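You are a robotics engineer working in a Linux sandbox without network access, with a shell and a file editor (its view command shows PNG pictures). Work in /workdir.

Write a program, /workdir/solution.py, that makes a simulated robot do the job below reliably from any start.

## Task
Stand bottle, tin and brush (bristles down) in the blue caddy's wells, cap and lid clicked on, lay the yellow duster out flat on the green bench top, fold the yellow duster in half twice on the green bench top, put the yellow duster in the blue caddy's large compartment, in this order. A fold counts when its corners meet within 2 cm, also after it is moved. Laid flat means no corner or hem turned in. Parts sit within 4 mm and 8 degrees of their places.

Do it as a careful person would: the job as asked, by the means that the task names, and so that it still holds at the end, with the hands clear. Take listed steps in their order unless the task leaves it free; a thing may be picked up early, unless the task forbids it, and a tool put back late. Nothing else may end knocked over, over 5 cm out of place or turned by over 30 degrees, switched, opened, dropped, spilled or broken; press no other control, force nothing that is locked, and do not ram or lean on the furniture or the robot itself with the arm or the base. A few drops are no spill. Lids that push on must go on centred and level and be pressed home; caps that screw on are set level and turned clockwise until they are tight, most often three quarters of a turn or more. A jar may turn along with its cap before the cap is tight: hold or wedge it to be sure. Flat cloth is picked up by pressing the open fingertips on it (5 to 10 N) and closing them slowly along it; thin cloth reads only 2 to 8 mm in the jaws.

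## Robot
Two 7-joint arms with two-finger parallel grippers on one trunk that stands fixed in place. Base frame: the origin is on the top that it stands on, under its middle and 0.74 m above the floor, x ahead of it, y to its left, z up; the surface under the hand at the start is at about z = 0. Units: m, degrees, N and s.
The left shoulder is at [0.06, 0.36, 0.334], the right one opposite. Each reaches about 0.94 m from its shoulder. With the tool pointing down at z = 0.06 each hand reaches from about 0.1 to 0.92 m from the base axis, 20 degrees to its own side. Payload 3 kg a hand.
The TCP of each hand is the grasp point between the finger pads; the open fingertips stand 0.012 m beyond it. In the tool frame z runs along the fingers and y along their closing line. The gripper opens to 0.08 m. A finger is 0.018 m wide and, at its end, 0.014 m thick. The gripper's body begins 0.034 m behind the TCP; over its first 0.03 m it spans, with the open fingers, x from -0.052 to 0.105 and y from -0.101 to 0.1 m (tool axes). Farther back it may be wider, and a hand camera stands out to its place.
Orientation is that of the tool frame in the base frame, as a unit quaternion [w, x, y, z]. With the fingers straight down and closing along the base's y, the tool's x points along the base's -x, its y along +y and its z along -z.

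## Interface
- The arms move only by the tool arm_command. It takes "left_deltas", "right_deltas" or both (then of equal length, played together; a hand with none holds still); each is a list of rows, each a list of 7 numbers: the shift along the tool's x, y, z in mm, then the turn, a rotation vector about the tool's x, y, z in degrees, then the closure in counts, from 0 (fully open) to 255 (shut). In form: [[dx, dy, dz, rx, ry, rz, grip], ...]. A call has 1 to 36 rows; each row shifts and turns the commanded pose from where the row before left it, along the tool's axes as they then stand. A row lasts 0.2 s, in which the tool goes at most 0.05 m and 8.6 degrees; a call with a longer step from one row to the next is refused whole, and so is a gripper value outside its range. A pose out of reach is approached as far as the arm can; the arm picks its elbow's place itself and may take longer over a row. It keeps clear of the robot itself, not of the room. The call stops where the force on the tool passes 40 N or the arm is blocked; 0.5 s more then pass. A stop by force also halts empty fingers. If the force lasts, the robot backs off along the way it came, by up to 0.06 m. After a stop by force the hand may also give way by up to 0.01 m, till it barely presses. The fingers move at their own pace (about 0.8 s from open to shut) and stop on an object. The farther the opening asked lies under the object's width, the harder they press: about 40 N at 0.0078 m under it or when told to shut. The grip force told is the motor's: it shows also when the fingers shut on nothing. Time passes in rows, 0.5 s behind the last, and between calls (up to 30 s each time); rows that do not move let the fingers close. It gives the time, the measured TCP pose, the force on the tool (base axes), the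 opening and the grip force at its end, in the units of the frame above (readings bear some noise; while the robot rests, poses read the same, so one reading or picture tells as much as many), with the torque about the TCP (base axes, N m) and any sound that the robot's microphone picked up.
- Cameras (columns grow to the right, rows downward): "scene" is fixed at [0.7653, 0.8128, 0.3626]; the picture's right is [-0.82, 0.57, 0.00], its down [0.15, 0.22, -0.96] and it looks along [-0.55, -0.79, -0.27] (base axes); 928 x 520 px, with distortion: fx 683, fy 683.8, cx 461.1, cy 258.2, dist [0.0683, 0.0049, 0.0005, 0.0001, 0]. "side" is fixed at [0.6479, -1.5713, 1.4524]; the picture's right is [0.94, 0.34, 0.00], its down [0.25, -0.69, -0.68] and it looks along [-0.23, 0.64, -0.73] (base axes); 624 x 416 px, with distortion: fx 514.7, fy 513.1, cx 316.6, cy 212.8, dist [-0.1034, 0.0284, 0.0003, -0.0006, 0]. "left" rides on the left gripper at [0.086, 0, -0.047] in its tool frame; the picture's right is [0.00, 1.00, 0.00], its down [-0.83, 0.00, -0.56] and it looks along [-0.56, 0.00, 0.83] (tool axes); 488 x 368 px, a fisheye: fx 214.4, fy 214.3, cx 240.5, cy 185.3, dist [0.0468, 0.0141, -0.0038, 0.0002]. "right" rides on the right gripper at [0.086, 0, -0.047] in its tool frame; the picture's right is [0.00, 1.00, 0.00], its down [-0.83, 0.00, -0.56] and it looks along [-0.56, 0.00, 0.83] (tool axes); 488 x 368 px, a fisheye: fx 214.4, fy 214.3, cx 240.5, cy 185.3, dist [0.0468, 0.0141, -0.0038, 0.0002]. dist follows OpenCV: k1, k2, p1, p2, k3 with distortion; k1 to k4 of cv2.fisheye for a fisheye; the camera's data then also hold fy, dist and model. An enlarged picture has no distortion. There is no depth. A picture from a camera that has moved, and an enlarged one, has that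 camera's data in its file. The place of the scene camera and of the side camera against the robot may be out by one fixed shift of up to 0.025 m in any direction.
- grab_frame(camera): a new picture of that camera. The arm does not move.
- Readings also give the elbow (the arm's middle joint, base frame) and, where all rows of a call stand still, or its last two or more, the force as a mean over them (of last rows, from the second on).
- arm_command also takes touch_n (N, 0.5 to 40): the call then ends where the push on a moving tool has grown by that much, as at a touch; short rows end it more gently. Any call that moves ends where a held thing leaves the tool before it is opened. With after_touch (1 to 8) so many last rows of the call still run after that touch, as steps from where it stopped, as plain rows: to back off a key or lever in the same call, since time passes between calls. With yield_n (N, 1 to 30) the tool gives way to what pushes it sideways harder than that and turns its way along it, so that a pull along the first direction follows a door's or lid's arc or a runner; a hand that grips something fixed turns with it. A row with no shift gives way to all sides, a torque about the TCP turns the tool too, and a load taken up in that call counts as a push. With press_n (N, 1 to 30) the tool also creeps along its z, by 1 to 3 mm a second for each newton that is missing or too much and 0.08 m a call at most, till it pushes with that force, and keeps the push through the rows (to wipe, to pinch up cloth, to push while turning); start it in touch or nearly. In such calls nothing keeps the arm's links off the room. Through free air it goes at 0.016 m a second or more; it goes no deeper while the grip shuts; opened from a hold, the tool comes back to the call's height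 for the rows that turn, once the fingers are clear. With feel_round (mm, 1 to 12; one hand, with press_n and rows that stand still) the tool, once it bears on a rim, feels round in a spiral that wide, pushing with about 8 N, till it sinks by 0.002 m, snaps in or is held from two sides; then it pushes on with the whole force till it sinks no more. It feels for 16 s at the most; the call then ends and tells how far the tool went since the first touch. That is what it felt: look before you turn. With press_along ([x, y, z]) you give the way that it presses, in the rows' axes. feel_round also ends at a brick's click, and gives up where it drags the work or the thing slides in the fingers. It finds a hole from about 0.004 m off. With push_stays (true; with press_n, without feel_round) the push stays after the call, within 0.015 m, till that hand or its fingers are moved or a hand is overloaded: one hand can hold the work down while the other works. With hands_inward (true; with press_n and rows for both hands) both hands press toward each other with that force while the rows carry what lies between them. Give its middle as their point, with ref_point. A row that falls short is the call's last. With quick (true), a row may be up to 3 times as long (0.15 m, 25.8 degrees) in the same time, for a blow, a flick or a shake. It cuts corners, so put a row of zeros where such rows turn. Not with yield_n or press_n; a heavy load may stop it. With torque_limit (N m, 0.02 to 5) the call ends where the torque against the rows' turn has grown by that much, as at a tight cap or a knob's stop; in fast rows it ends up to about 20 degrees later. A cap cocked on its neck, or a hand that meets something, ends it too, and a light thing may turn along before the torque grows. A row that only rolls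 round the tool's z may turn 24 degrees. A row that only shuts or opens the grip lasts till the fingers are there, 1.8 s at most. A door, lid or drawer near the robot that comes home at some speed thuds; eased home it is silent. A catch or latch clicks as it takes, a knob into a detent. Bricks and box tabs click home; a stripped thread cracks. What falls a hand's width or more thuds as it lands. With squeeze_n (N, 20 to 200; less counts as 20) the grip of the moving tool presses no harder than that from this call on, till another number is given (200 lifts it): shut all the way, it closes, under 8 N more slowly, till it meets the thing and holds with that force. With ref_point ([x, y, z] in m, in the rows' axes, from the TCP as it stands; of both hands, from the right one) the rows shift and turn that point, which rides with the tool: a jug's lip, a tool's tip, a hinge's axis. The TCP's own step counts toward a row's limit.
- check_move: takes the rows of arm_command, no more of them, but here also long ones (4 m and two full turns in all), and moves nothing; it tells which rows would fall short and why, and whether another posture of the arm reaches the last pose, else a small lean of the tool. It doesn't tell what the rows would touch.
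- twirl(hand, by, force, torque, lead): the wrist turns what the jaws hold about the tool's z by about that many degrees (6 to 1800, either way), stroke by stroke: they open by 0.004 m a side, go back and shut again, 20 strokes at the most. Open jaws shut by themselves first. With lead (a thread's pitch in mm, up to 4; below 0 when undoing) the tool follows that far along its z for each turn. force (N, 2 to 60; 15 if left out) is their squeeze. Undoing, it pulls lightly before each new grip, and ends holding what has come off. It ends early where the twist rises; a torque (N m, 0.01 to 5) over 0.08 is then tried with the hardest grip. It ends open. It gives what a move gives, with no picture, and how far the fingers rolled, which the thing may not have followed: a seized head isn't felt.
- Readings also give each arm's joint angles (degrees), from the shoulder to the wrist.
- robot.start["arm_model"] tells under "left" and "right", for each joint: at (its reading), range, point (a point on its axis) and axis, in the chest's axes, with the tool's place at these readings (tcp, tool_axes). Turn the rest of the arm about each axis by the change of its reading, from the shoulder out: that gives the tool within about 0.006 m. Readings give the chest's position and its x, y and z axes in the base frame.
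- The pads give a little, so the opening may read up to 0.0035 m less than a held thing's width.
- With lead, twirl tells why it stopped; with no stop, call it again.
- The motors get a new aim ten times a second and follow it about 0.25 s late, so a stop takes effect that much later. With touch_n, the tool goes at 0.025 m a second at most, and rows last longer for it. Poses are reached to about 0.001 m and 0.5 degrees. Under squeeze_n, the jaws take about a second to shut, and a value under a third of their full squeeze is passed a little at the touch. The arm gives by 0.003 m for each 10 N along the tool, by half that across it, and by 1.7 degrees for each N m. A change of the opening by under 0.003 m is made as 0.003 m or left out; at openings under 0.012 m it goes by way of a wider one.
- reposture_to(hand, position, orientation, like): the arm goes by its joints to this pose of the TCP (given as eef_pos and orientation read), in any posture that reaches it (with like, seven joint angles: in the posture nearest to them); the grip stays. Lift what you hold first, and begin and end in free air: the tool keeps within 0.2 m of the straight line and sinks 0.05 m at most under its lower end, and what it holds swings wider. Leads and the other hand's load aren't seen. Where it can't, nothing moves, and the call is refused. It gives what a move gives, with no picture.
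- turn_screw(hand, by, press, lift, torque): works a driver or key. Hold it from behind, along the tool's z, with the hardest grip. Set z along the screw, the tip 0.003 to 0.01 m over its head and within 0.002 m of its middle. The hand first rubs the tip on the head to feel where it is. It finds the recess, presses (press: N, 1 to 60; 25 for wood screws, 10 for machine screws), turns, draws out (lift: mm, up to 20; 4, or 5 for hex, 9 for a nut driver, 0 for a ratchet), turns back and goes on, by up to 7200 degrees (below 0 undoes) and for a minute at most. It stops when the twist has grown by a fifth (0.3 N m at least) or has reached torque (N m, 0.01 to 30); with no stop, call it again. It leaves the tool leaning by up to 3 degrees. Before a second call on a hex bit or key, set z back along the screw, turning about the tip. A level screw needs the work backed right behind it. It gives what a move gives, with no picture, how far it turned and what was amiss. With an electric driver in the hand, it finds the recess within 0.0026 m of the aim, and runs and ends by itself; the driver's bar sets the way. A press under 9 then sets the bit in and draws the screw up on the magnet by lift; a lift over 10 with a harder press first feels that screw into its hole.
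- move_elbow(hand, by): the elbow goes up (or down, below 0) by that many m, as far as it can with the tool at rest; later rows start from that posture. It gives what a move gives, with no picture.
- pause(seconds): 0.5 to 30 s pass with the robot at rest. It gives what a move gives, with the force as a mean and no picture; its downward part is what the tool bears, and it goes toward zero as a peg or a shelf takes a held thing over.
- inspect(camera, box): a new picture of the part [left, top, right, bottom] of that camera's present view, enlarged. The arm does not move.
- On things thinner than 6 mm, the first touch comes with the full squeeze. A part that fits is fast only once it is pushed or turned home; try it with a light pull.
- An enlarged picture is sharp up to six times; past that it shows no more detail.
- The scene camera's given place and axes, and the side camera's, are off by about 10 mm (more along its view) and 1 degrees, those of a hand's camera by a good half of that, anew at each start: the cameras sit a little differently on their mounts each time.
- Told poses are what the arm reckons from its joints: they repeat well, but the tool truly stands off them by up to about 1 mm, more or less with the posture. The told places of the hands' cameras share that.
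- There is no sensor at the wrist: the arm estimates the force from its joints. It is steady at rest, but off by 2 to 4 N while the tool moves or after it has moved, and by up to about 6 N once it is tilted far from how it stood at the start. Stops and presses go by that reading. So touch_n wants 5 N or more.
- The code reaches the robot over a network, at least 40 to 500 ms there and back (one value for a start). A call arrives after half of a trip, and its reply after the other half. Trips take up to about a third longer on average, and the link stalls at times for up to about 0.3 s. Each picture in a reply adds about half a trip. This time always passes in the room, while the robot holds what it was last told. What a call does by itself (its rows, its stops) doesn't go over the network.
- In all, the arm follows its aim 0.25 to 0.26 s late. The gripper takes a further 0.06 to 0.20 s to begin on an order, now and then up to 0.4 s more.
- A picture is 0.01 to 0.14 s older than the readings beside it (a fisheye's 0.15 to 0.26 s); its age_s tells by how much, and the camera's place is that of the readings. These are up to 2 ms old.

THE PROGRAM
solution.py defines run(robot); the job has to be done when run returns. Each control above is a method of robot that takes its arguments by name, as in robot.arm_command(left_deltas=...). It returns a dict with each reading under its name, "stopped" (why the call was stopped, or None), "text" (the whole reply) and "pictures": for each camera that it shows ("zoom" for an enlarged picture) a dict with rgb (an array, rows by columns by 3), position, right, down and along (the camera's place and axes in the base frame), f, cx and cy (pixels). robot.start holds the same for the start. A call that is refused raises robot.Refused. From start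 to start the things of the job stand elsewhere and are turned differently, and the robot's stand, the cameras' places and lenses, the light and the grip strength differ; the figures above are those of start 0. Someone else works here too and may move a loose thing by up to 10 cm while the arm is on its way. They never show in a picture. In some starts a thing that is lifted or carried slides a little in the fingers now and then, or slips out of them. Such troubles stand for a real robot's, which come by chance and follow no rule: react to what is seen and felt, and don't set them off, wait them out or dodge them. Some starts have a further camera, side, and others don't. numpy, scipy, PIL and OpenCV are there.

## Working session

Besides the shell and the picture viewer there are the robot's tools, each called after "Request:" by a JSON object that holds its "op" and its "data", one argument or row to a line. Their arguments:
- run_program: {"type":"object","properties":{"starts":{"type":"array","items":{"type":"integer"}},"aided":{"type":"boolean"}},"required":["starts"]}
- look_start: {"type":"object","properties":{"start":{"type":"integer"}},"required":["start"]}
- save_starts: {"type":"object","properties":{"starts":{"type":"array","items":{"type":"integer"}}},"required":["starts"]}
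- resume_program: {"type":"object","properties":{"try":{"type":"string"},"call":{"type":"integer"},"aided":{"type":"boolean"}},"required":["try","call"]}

Start 0 reads:
t: 0.0
left_eef_pos: [0.4451, 0.2953, 0.346]
left_orientation: [0.0, 0.001, 1.0, 0.0]
left_contact_force: [0.0, 0.1, 0.0]
left_wrist_torque: [-0.02, 0.01, 0.01]
left_finger_gap: 0.08
left_grasp_force: 0.1
left_joint angles: [4.4, -28.5, 4.7, 145.0, 2.5, 63.5, 7.3]
left_elbow: [-0.0189, 0.359, 0.6511]
right_eef_pos: [0.509, -0.1031, 0.3107]
right_orientation: [0.001, -0.001, 1.0, 0.0]
right_contact_force: [-0.1, 0.1, 0.2]
right_wrist_torque: [-0.02, -0.01, 0.0]
right_finger_gap: 0.08
right_grasp_force: 0.1
right_joint angles: [-23.3, -6.3, 52.0, 126.3, 5.8, 57.7, 25.4]
right_elbow: [0.0999, -0.3059, 0.654]
chest position: [-0.0, -0.0001, 0.3339]
chest axes: [[1.0, 0.0002, 0.0], [-0.0002, 1.0, 0.0], [0.0, 0.0, 1.0]]
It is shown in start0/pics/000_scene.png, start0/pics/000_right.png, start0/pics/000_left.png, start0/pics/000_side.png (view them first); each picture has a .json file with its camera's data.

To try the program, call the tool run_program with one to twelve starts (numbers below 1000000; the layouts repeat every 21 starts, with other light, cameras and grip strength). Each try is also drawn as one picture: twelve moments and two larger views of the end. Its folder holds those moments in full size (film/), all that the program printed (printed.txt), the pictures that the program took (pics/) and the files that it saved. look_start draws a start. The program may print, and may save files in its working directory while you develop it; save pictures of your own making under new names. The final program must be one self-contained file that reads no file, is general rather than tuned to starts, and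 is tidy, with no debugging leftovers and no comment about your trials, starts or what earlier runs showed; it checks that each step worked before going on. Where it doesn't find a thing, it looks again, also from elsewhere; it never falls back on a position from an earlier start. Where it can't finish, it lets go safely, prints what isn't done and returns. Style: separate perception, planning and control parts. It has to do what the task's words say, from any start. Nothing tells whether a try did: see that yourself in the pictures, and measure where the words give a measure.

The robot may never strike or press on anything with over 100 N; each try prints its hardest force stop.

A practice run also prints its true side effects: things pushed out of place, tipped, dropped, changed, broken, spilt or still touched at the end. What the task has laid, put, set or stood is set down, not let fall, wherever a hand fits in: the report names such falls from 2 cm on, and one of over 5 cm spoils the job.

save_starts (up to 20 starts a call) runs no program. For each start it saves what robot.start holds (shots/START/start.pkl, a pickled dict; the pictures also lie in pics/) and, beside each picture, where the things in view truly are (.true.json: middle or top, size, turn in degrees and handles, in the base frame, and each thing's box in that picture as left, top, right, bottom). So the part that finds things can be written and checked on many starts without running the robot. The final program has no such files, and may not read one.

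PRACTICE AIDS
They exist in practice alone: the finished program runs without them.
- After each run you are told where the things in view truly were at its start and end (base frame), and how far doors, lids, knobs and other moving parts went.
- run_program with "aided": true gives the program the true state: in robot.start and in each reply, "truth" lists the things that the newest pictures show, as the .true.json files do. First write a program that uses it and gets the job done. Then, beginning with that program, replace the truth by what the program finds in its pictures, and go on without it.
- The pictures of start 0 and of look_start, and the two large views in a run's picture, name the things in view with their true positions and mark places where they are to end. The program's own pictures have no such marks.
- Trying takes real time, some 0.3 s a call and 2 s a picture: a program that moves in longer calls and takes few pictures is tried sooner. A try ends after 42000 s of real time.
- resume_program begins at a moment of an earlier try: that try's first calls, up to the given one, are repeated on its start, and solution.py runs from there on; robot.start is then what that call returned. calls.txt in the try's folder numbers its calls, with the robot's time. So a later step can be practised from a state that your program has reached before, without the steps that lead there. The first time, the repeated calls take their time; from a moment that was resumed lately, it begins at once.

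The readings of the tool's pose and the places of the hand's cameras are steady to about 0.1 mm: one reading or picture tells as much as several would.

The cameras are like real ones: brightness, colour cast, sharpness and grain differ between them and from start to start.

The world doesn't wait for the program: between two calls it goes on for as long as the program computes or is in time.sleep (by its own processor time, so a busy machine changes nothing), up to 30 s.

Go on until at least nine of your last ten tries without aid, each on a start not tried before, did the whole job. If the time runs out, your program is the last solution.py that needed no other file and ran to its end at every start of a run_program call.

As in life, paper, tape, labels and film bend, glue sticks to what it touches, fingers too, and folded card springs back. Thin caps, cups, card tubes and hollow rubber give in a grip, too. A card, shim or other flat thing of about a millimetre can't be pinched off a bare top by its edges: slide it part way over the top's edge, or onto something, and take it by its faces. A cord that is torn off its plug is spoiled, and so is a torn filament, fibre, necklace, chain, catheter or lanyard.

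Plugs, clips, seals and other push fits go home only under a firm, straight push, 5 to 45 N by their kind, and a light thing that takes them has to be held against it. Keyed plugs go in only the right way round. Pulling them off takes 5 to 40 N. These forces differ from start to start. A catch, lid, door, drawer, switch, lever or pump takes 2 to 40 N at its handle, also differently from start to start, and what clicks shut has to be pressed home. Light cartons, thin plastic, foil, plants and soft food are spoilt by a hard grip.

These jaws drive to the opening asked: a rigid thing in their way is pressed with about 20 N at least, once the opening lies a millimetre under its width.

```bash
cd /workdir; ls -laR . | head -50; nproc; free -g; python3 -c "import cv2, numpy, scipy; print(cv2.__version__, numpy.__version__, scipy.__version__)"; python3 --version; pip list 2>/dev/null
```

```text
.:
total 16
drwxr-xr-x  4 agent agent 4096 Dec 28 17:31 .
drwxr-xr-x 22 root  root  4096 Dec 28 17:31 ..
drwxr-xr-x  2 agent agent 4096 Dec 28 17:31 pics
drwxr-xr-x  3 agent agent 4096 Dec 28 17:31 start0

./pics:
total 8
drwxr-xr-x 2 agent agent 4096 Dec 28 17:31 .
drwxr-xr-x 4 agent agent 4096 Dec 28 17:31 ..

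./start0:
total 12
drwxr-xr-x 3 agent agent 4096 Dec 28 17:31 .
drwxr-xr-x 4 agent agent 4096 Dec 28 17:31 ..
drwxr-xr-x 2 agent agent 4096 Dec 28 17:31 pics

./start0/pics:
total 1572
drwxr-xr-x 2 agent agent   4096 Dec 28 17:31 .
drwxr-xr-x 3 agent agent   4096 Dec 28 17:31 ..
-rw-r--r-- 1 agent agent    268 Jan  1  1970 000_left.json
-rw-r--r-- 1 agent agent 249906 Jan  1  1970 000_left.png
-rw-r--r-- 1 agent agent    271 Jan  1  1970 000_right.json
-rw-r--r-- 1 agent agent 240466 Jan  1  1970 000_right.png
-rw-r--r-- 1 agent agent    273 Jan  1  1970 000_scene.json
-rw-r--r-- 1 agent agent 651110 Jan  1  1970 000_scene.png
-rw-r--r-- 1 agent agent    274 Jan  1  1970 000_side.json
-rw-r--r-- 1 agent agent 435163 Jan  1  1970 000_side.png
2
               total        used        free      shared  buff/cache   available
Mem:               3           0           3           0           0           3
Swap:              0           0           0
4.12.0 2.3.5 1.16.1
Python 3.13.15
```

View /workdir/start0/pics/000_scene.png

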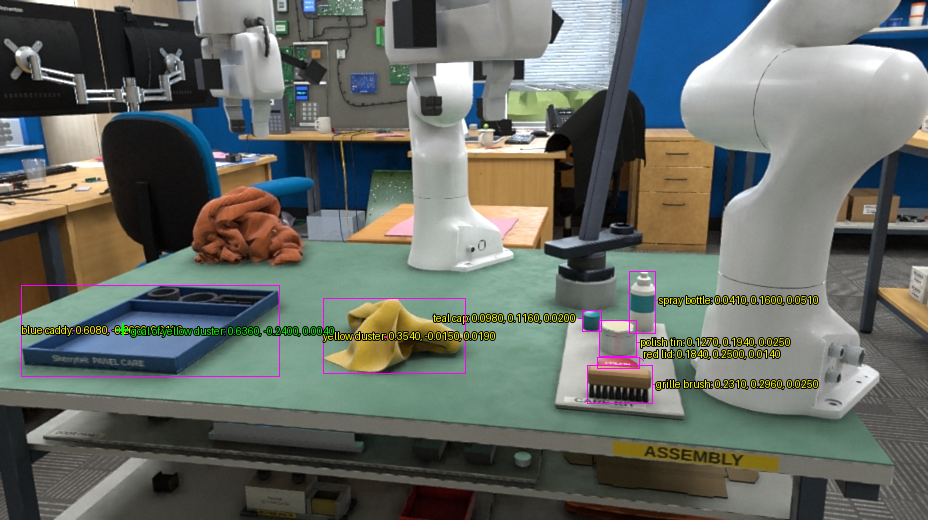

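View /workdir/start0/pics/000_right.png

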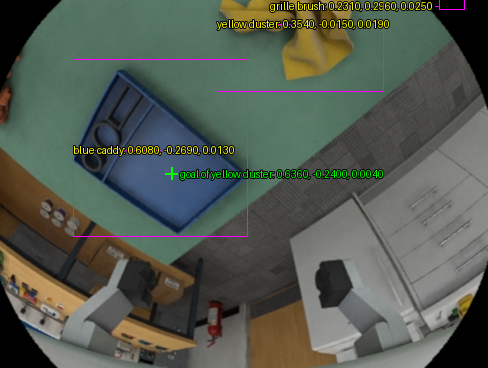

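View /workdir/start0/pics/000_left.png

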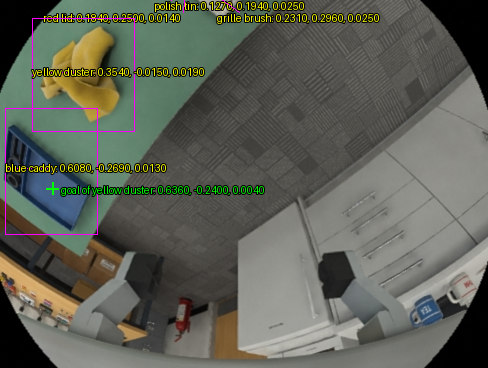

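View /workdir/start0/pics/000_side.png

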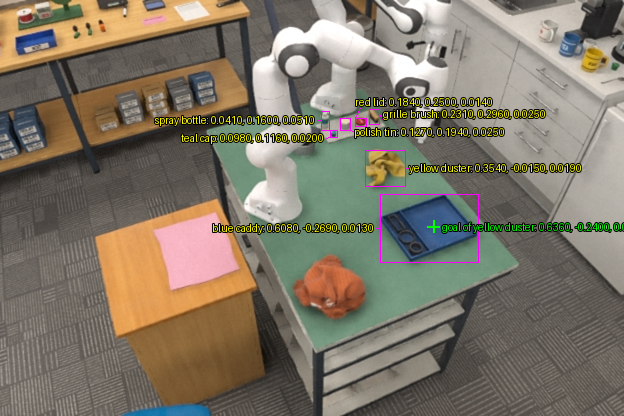

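Request:
{"op": "save_starts", "data": {
  "starts": [0,1,2,3,4,5,6,7,8,9,10,11,12,13,14,15,16,17,18,19]
}}

```text
shots/0: start.pkl, pics/000_scene.true.json, pics/000_right.true.json, pics/000_left.true.json, pics/000_side.true.json
shots/1: start.pkl, pics/000_scene.true.json, pics/000_right.true.json, pics/000_left.true.json, pics/000_side.true.json
shots/2: start.pkl, pics/000_scene.true.json, pics/000_right.true.json, pics/000_left.true.json, pics/000_side.true.json
shots/3: start.pkl, pics/000_scene.true.json, pics/000_right.true.json, pics/000_left.true.json, pics/000_side.true.json
shots/4: start.pkl, pics/000_scene.true.json, pics/000_right.true.json, pics/000_left.true.json, pics/000_side.true.json
shots/5: start.pkl, pics/000_scene.true.json, pics/000_right.true.json, pics/000_left.true.json, pics/000_side.true.json
shots/6: start.pkl, pics/000_scene.true.json, pics/000_right.true.json, pics/000_left.true.json, pics/000_side.true.json
shots/7: start.pkl, pics/000_scene.true.json, pics/000_right.true.json, pics/000_left.true.json, pics/000_side.true.json
shots/8: start.pkl, pics/000_scene.true.json, pics/000_right.true.json, pics/000_left.true.json, pics/000_side.true.json
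shots/9: start.pkl, pics/000_scene.true.json, pics/000_right.true.json, pics/000_left.true.json, pics/000_side.true.json
shots/10: start.pkl, pics/000_scene.true.json, pics/000_right.true.json, pics/000_left.true.json, pics/000_side.true.json
shots/11: start.pkl, pics/000_scene.true.json, pics/000_right.true.json, pics/000_left.true.json, pics/000_side.true.json
shots/12: start.pkl, pics/000_scene.true.json, pics/000_right.true.json, pics/000_left.true.json, pics/000_side.true.json
shots/13: start.pkl, pics/000_scene.true.json, pics/000_right.true.json, pics/000_left.true.json, pics/000_side.true.json
shots/14: start.pkl, pics/000_scene.true.json, pics/000_right.true.json, pics/000_left.true.json, pics/000_side.true.json
shots/15: start.pkl, pics/000_scene.true.json, pics/000_right.true.json, pics/000_left.true.json, pics/000_side.true.json
shots/16: start.pkl, pics/000_scene.true.json, pics/000_right.true.json, pics/000_left.true.json, pics/000_side.true.json
shots/17: start.pkl, pics/000_scene.true.json, pics/000_right.true.json, pics/000_left.true.json, pics/000_side.true.json
shots/18: start.pkl, pics/000_scene.true.json, pics/000_right.true.json, pics/000_left.true.json, pics/000_side.true.json
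shots/19: start.pkl, pics/000_scene.true.json, pics/000_right.true.json, pics/000_left.true.json, pics/000_side.true.json
```

```bash
cd /workdir; cat start0/pics/*.json; ls -R shots | head -40
```

```text
{"position": [0.3591, 0.295, 0.394], "right": [0.0017, 1.0, 0.0002], "down": [0.8272, -0.0015, 0.562], "along": [0.562, -0.0008, -0.8272], "f": 214.4, "cx": 240.5, "cy": 185.3, "fy": 214.3, "dist": [0.0468, 0.0141, -0.0038, 0.0002], "model": "fisheye", "age_s": 0.206}{"position": [0.4238, -0.1028, 0.3579], "right": [-0.0005, 1.0, -0.001], "down": [0.8264, 0.0011, 0.563], "along": [0.563, -0.0005, -0.8264], "f": 214.4, "cx": 240.5, "cy": 185.3, "fy": 214.3, "dist": [0.0468, 0.0141, -0.0038, 0.0002], "model": "fisheye", "age_s": 0.166}{"position": [0.7653, 0.8128, 0.3626], "right": [-0.8188, 0.574, 0.0], "down": [0.153, 0.2182, -0.9638], "along": [-0.5533, -0.7892, -0.2665], "f": 683.0, "cx": 461.1, "cy": 258.2, "fy": 683.8, "dist": [0.0683, 0.0049, 0.0005, 0.0001, 0], "model": "radial", "age_s": 0.037}{"position": [0.6479, -1.5713, 1.4524], "right": [0.9397, 0.342, 0.0], "down": [0.251, -0.6899, -0.679], "along": [-0.2322, 0.6381, -0.7341], "f": 514.7, "cx": 316.6, "cy": 212.8, "fy": 513.1, "dist": [-0.1034, 0.0284, 0.0003, -0.0006, 0], "model": "radial", "age_s": 0.019}shots:
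0
1
10
11
12
13
14
15
16
17
18
19
2
3
4
5
6
7
8
9

shots/0:
pics
start.pkl

shots/0/pics:
000_left.json
000_left.png
000_left.true.json
000_right.json
000_right.png
000_right.true.json
000_scene.json
000_scene.png
000_scene.true.json
000_side.json
000_side.png
000_side.true.json
```

Request:
{"op": "save_starts", "data": {
  "starts": [20,21,22,23,24,25,26,27,28,29,30,31,32,33,34,35,36,37,38,39]
}}

```text
shots/20: start.pkl, pics/000_scene.true.json, pics/000_right.true.json, pics/000_left.true.json, pics/000_side.true.json
shots/21: start.pkl, pics/000_scene.true.json, pics/000_right.true.json, pics/000_left.true.json, pics/000_side.true.json
shots/22: start.pkl, pics/000_scene.true.json, pics/000_right.true.json, pics/000_left.true.json, pics/000_side.true.json
shots/23: start.pkl, pics/000_scene.true.json, pics/000_right.true.json, pics/000_left.true.json, pics/000_side.true.json
shots/24: start.pkl, pics/000_scene.true.json, pics/000_right.true.json, pics/000_left.true.json, pics/000_side.true.json
shots/25: start.pkl, pics/000_scene.true.json, pics/000_right.true.json, pics/000_left.true.json, pics/000_side.true.json
shots/26: start.pkl, pics/000_scene.true.json, pics/000_right.true.json, pics/000_left.true.json, pics/000_side.true.json
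shots/27: start.pkl, pics/000_scene.true.json, pics/000_right.true.json, pics/000_left.true.json, pics/000_side.true.json
shots/28: start.pkl, pics/000_scene.true.json, pics/000_right.true.json, pics/000_left.true.json, pics/000_side.true.json
shots/29: start.pkl, pics/000_scene.true.json, pics/000_right.true.json, pics/000_left.true.json, pics/000_side.true.json
shots/30: start.pkl, pics/000_scene.true.json, pics/000_right.true.json, pics/000_left.true.json, pics/000_side.true.json
shots/31: start.pkl, pics/000_scene.true.json, pics/000_right.true.json, pics/000_left.true.json, pics/000_side.true.json
shots/32: start.pkl, pics/000_scene.true.json, pics/000_right.true.json, pics/000_left.true.json, pics/000_side.true.json
shots/33: start.pkl, pics/000_scene.true.json, pics/000_right.true.json, pics/000_left.true.json, pics/000_side.true.json
shots/34: start.pkl, pics/000_scene.true.json, pics/000_right.true.json, pics/000_left.true.json, pics/000_side.true.json
shots/35: start.pkl, pics/000_scene.true.json, pics/000_right.true.json, pics/000_left.true.json, pics/000_side.true.json
shots/36: start.pkl, pics/000_scene.true.json, pics/000_right.true.json, pics/000_left.true.json, pics/000_side.true.json
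shots/37: start.pkl, pics/000_scene.true.json, pics/000_right.true.json, pics/000_left.true.json, pics/000_side.true.json
shots/38: start.pkl, pics/000_scene.true.json, pics/000_right.true.json, pics/000_left.true.json, pics/000_side.true.json
shots/39: start.pkl, pics/000_scene.true.json, pics/000_right.true.json, pics/000_left.true.json, pics/000_side.true.json
```

```bash
cd /workdir; for f in shots/0/pics/*.true.json; do echo $f; cat $f; echo; done; python3 -c "
import pickle
s=pickle.load(open('shots/0/start.pkl','rb'))
for k,v in s.items():
    if k!='pictures': print(k, ':', v)
for k,v in s['pictures'].items():
    print(k, {a:(b if a!='rgb' else b.shape) for a,b in v.items()})
"
```

```text
shots/0/pics/000_left.true.json
{"time_s": 0.0, "things": [{"name": "spray bottle", "centre": [0.041, 0.16, 0.051], "size": [0.034, 0.034, 0.086], "yaw": 134.0, "tilt": 0, "foot_top_z": [0.008, 0.094]}, {"name": "polish tin", "centre": [0.127, 0.194, 0.025], "size": [0.048, 0.048, 0.034], "yaw": 134.0, "tilt": 0, "foot_top_z": [0.008, 0.042], "box": [154, -73, 188, -58]}, {"name": "grille brush", "centre": [0.231, 0.296, 0.025], "size": [0.07, 0.022, 0.034], "yaw": 134.0, "tilt": 0, "foot_top_z": [0.008, 0.042], "box": [217, -47, 262, -4]}, {"name": "teal cap", "centre": [0.098, 0.116, 0.02], "size": [0.026, 0.026, 0.023], "yaw": 134.0, "tilt": 0, "foot_top_z": [0.008, 0.031]}, {"name": "red lid", "centre": [0.184, 0.25, 0.014], "size": [0.05, 0.05, 0.013], "yaw": 134.0, "tilt": 0, "foot_top_z": [0.008, 0.021], "box": [187, -65, 226, -31]}, {"name": "yellow duster", "centre": [0.354, -0.015, 0.019], "corners": [[0.46, -0.025, 0.001], [0.408, 0.07, 0.016], [0.282, 0.056, 0.015], [0.332, -0.123, 0.001]], "top_z": 0.068, "own_corners": [[0.332, -0.123, 0.001], [0.287, -0.022, 0.001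], [0.302, -0.011, 0.013], [0.46, -0.025, 0.001]], "lies_open": 0.25, "box": [32, 18, 134, 131]}, {"name": "green bench top", "top": [0.248, -0.177, 0.0], "size": [1.19, 0.79], "yaw": 135.0}, {"name": "blue caddy's large compartment", "top": [0.636, -0.24, 0.004], "size": [0.208, 0.198], "yaw": 135.0}, {"name": "blue caddy", "centre": [0.608, -0.269, 0.013], "size": [0.22, 0.29, 0.026], "yaw": 135.0, "tilt": 0, "foot_top_z": [0.0, 0.026], "box": [5, 108, 97, 234]}]}
shots/0/pics/000_right.true.json
{"time_s": 0.0, "things": [{"name": "spray bottle", "centre": [0.041, 0.16, 0.051], "size": [0.034, 0.034, 0.086], "yaw": 134.0, "tilt": 0, "foot_top_z": [0.008, 0.094]}, {"name": "polish tin", "centre": [0.127, 0.194, 0.025], "size": [0.048, 0.048, 0.034], "yaw": 134.0, "tilt": 0, "foot_top_z": [0.008, 0.042]}, {"name": "grille brush", "centre": [0.231, 0.296, 0.025], "size": [0.07, 0.022, 0.034], "yaw": 134.0, "tilt": 0, "foot_top_z": [0.008, 0.042], "box": [439, -20, 464, 9]}, {"name": "teal cap", "centre": [0.098, 0.116, 0.02], "size": [0.026, 0.026, 0.023], "yaw": 134.0, "tilt": 0, "foot_top_z": [0.008, 0.031]}, {"name": "red lid", "centre": [0.184, 0.25, 0.014], "size": [0.05, 0.05, 0.013], "yaw": 134.0, "tilt": 0, "foot_top_z": [0.008, 0.021]}, {"name": "yellow duster", "centre": [0.354, -0.015, 0.019], "corners": [[0.46, -0.025, 0.001], [0.408, 0.07, 0.016], [0.282, 0.056, 0.015], [0.332, -0.123, 0.001]], "top_z": 0.068, "own_corners": [[0.332, -0.123, 0.001], [0.287, -0.022, 0.001], [0.302, -0.011, 0.013], [0.46, -0.025, 0.001]], "lies_open": 0.25, "box": [217, -40, 383, 91]}, {"name": "green bench top", "top": [0.248, -0.177, 0.0], "size": [1.19, 0.79], "yaw": 135.0}, {"name": "blue caddy's large compartment", "top": [0.636, -0.24, 0.004], "size": [0.208, 0.198], "yaw":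 135.0}, {"name": "blue caddy", "centre": [0.608, -0.269, 0.013], "size": [0.22, 0.29, 0.026], "yaw": 135.0, "tilt": 0, "foot_top_z": [0.0, 0.026], "box": [73, 59, 247, 236]}]}
shots/0/pics/000_scene.true.json
{"time_s": 0.0, "things": [{"name": "spray bottle", "centre": [0.041, 0.16, 0.051], "size": [0.034, 0.034, 0.086], "yaw": 134.0, "tilt": 0, "foot_top_z": [0.008, 0.094], "box": [629, 271, 655, 333]}, {"name": "polish tin", "centre": [0.127, 0.194, 0.025], "size": [0.048, 0.048, 0.034], "yaw": 134.0, "tilt": 0, "foot_top_z": [0.008, 0.042], "box": [599, 320, 636, 356]}, {"name": "grille brush", "centre": [0.231, 0.296, 0.025], "size": [0.07, 0.022, 0.034], "yaw": 134.0, "tilt": 0, "foot_top_z": [0.008, 0.042], "box": [587, 365, 652, 403]}, {"name": "teal cap", "centre": [0.098, 0.116, 0.02], "size": [0.026, 0.026, 0.023], "yaw": 134.0, "tilt": 0, "foot_top_z": [0.008, 0.031], "box": [582, 310, 601, 331]}, {"name": "red lid", "centre": [0.184, 0.25, 0.014], "size": [0.05, 0.05, 0.013], "yaw": 134.0, "tilt": 0, "foot_top_z": [0.008, 0.021], "box": [597, 357, 639, 368]}, {"name": "yellow duster", "centre": [0.354, -0.015, 0.019], "corners": [[0.46, -0.025, 0.001], [0.408, 0.07, 0.016], [0.282, 0.056, 0.015], [0.332, -0.123, 0.001]], "top_z": 0.068, "own_corners": [[0.332, -0.123, 0.001], [0.287, -0.022, 0.001], [0.302, -0.011, 0.013], [0.46, -0.025, 0.001]], "lies_open": 0.25, "box": [323, 298, 465, 373]}, {"name": "green bench top", "top": [0.248, -0.177, 0.0], "size": [1.19, 0.79], "yaw": 135.0}, {"name": "blue caddy's large compartment", "top": [0.636, -0.24, 0.004], "size": [0.208, 0.198], "yaw": 135.0}, {"name": "blue caddy", "centre": [0.608, -0.269, 0.013], "size": [0.22, 0.29, 0.026], "yaw": 135.0, "tilt": 0, "foot_top_z": [0.0, 0.026], "box": [21, 285, 279, 376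]}]}
shots/0/pics/000_side.true.json
{"time_s": 0.0, "things": [{"name": "spray bottle", "centre": [0.041, 0.16, 0.051], "size": [0.034, 0.034, 0.086], "yaw": 134.0, "tilt": 0, "foot_top_z": [0.008, 0.094], "box": [321, 111, 329, 130]}, {"name": "polish tin", "centre": [0.127, 0.194, 0.025], "size": [0.048, 0.048, 0.034], "yaw": 134.0, "tilt": 0, "foot_top_z": [0.008, 0.042], "box": [340, 118, 350, 130]}, {"name": "grille brush", "centre": [0.231, 0.296, 0.025], "size": [0.07, 0.022, 0.034], "yaw": 134.0, "tilt": 0, "foot_top_z": [0.008, 0.042], "box": [369, 109, 379, 124]}, {"name": "teal cap", "centre": [0.098, 0.116, 0.02], "size": [0.026, 0.026, 0.023], "yaw": 134.0, "tilt": 0, "foot_top_z": [0.008, 0.031], "box": [330, 130, 337, 137]}, {"name": "red lid", "centre": [0.184, 0.25, 0.014], "size": [0.05, 0.05, 0.013], "yaw": 134.0, "tilt": 0, "foot_top_z": [0.008, 0.021], "box": [355, 118, 366, 126]}, {"name": "yellow duster", "centre": [0.354, -0.015, 0.019], "corners": [[0.46, -0.025, 0.001], [0.408, 0.07, 0.016], [0.282, 0.056, 0.015], [0.332, -0.123, 0.001]], "top_z": 0.068, "own_corners": [[0.332, -0.123, 0.001], [0.287, -0.022, 0.001], [0.302, -0.011, 0.013], [0.46, -0.025, 0.001]], "lies_open": 0.25, "box": [365, 150, 405, 186]}, {"name": "green bench top", "top": [0.248, -0.177, 0.0], "size": [1.19, 0.79], "yaw": 135.0}, {"name": "blue caddy's large compartment", "top": [0.636, -0.24, 0.004], "size": [0.208, 0.198], "yaw": 135.0}, {"name": "blue caddy", "centre": [0.608, -0.269, 0.013], "size": [0.22, 0.29, 0.026], "yaw": 135.0, "tilt": 0, "foot_top_z": [0.0, 0.026], "box": [380, 194, 478, 262]}]}
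stopped : None
text : t: 0.0
left_eef_pos: [0.4451, 0.2953, 0.346]
left_orientation: [0.0, 0.001, 1.0, 0.0]
left_contact_force: [0.0, 0.1, 0.0]
left_wrist_torque: [-0.02, 0.01, 0.01]
left_finger_gap: 0.08
left_grasp_force: 0.1
left_joint angles: [4.4, -28.5, 4.7, 145.0, 2.5, 63.5, 7.3]
left_elbow: [-0.0189, 0.359, 0.6511]
right_eef_pos: [0.509, -0.1031, 0.3107]
right_orientation: [0.001, -0.001, 1.0, 0.0]
right_contact_force: [-0.1, 0.1, 0.2]
right_wrist_torque: [-0.02, -0.01, 0.0]
right_finger_gap: 0.08
right_grasp_force: 0.1
right_joint angles: [-23.3, -6.3, 52.0, 126.3, 5.8, 57.7, 25.4]
right_elbow: [0.0999, -0.3059, 0.654]
chest position: [-0.0, -0.0001, 0.3339]
chest axes: [[1.0, 0.0002, 0.0], [-0.0002, 1.0, 0.0], [0.0, 0.0, 1.0]]
t : 0.0
left_eef_pos : [0.4451, 0.2953, 0.346]
left_orientation : [0.0, 0.001, 1.0, 0.0]
left_contact_force : [0.0, 0.1, 0.0]
left_wrist_torque : [-0.02, 0.01, 0.01]
left_finger_gap : 0.08
left_grasp_force : 0.1
left_joint angles : [4.4, -28.5, 4.7, 145.0, 2.5, 63.5, 7.3]
left_elbow : [-0.0189, 0.359, 0.6511]
right_eef_pos : [0.509, -0.1031, 0.3107]
right_orientation : [0.001, -0.001, 1.0, 0.0]
right_contact_force : [-0.1, 0.1, 0.2]
right_wrist_torque : [-0.02, -0.01, 0.0]
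right_finger_gap : 0.08
right_grasp_force : 0.1
right_joint angles : [-23.3, -6.3, 52.0, 126.3, 5.8, 57.7, 25.4]
right_elbow : [0.0999, -0.3059, 0.654]
chest position : [-0.0, -0.0001, 0.3339]
chest axes : [[1.0, 0.0002, 0.0], [-0.0002, 1.0, 0.0], [0.0, 0.0, 1.0]]
arm_model : {'left': {'at': [4.39, -28.52, 4.72, 144.99, 2.51, 63.49, 7.35], 'range': [[-164.0, 164.0], [-99.0, 99.0], [-164.0, 164.0], [6.0, 174.0], [-164.0, 164.0], [-33.0, 179.0], [-209.0, 119.0]], 'point': [[0.06, 0.36, 0.0], [0.06, 0.36, 0.0], [-0.0904, 0.3715, 0.2777], [-0.0189, 0.3592, 0.3169], [0.3578, 0.3066, 0.2192], [0.3578, 0.3066, 0.2192], [0.4451, 0.2953, 0.1122]], 'axis': [[0.0, 0.0, -1.0], [0.0765, 0.9971, 0.0], [0.4761, -0.0365, -0.8787], [0.1483, 0.9882, 0.0393], [-0.8872, 0.1154, 0.4466], [0.129, 0.9916, 0.0], [0.0003, -0.0001, 1.0]], 'slides': [False, False, False, False, False, False, False], 'tcp': [0.445, 0.2953, 0.0122], 'tool_axes': [[-1.0, 0.0011, 0.0003], [0.0011, 1.0, 0.0001], [-0.0003, 0.0001, -1.0]]}, 'right': {'at': [-23.3, -6.3, 52.03, 126.34, 5.8, 57.66, 25.39], 'range': [[-164.0, 164.0], [-99.0, 99.0], [-164.0, 164.0], [6.0, 174.0], [-164.0, 164.0], [-33.0, 179.0], [-209.0, 119.0]], 'point': [[0.06, -0.36, 0.0], [0.06, -0.36, 0.0], [0.0281, -0.3463, 0.3141], [0.1002, -0.3065, 0.3197], [0.4293, -0.1407, 0.1838], [0.4293, -0.1407, 0.1838], [0.5089, -0.103, 0.0768]], 'axis': [[0.0, 0.0, 1.0], [0.3955, 0.9185, 0.0], [-0.1008, 0.0434, 0.994], [-0.4764, 0.875, -0.0865], [0.7633, 0.3627, -0.5346], [-0.4299, 0.9029, -0.0012], [0.001, -0.0008, -1.0]], 'slides': [False, False, False, False, False, False, False], 'tcp': [0.509, -0.1031, -0.0232], 'tool_axes': [[-1.0, -0.0011, -0.001], [-0.0011, 1.0, -0.0008], [0.001, -0.0008, -1.0]]}}
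scene {'position': array([0.7653, 0.8128, 0.3626]), 'right': array([-0.8188,  0.574 ,  0.    ]), 'down': array([ 0.153 ,  0.2182, -0.9638]), 'along': array([-0.5533, -0.7892, -0.2665]), 'f': 683.0, 'cx': 461.1, 'cy': 258.2, 'fy': 683.8, 'dist': array([0.0683, 0.0049, 0.0005, 0.0001, 0.    ]), 'model': 'radial', 'age_s': 0.037, 'rgb': (520, 928, 3)}
right {'position': array([ 0.4238, -0.1028,  0.3579]), 'right': array([-5.e-04,  1.e+00, -1.e-03]), 'down': array([0.8264, 0.0011, 0.563 ]), 'along': array([ 5.630e-01, -5.000e-04, -8.264e-01]), 'f': 214.4, 'cx': 240.5, 'cy': 185.3, 'fy': 214.3, 'dist': array([ 0.0468,  0.0141, -0.0038,  0.0002]), 'model': 'fisheye', 'age_s': 0.166, 'rgb': (368, 488, 3)}
left {'position': array([0.3591, 0.295 , 0.394 ]), 'right': array([1.7e-03, 1.0e+00, 2.0e-04]), 'down': array([ 0.8272, -0.0015,  0.562 ]), 'along': array([ 5.620e-01, -8.000e-04, -8.272e-01]), 'f': 214.4, 'cx': 240.5, 'cy': 185.3, 'fy': 214.3, 'dist': array([ 0.0468,  0.0141, -0.0038,  0.0002]), 'model': 'fisheye', 'age_s': 0.206, 'rgb': (368, 488, 3)}
side {'position': array([ 0.6479, -1.5713,  1.4524]), 'right': array([0.9397, 0.342 , 0.    ]), 'down': array([ 0.251 , -0.6899, -0.679 ]), 'along': array([-0.2322,  0.6381, -0.7341]), 'f': 514.7, 'cx': 316.6, 'cy': 212.8, 'fy': 513.1, 'dist': array([-0.1034,  0.0284,  0.0003, -0.0006,  0.    ]), 'model': 'radial', 'age_s': 0.019, 'rgb': (416, 624, 3)}
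```

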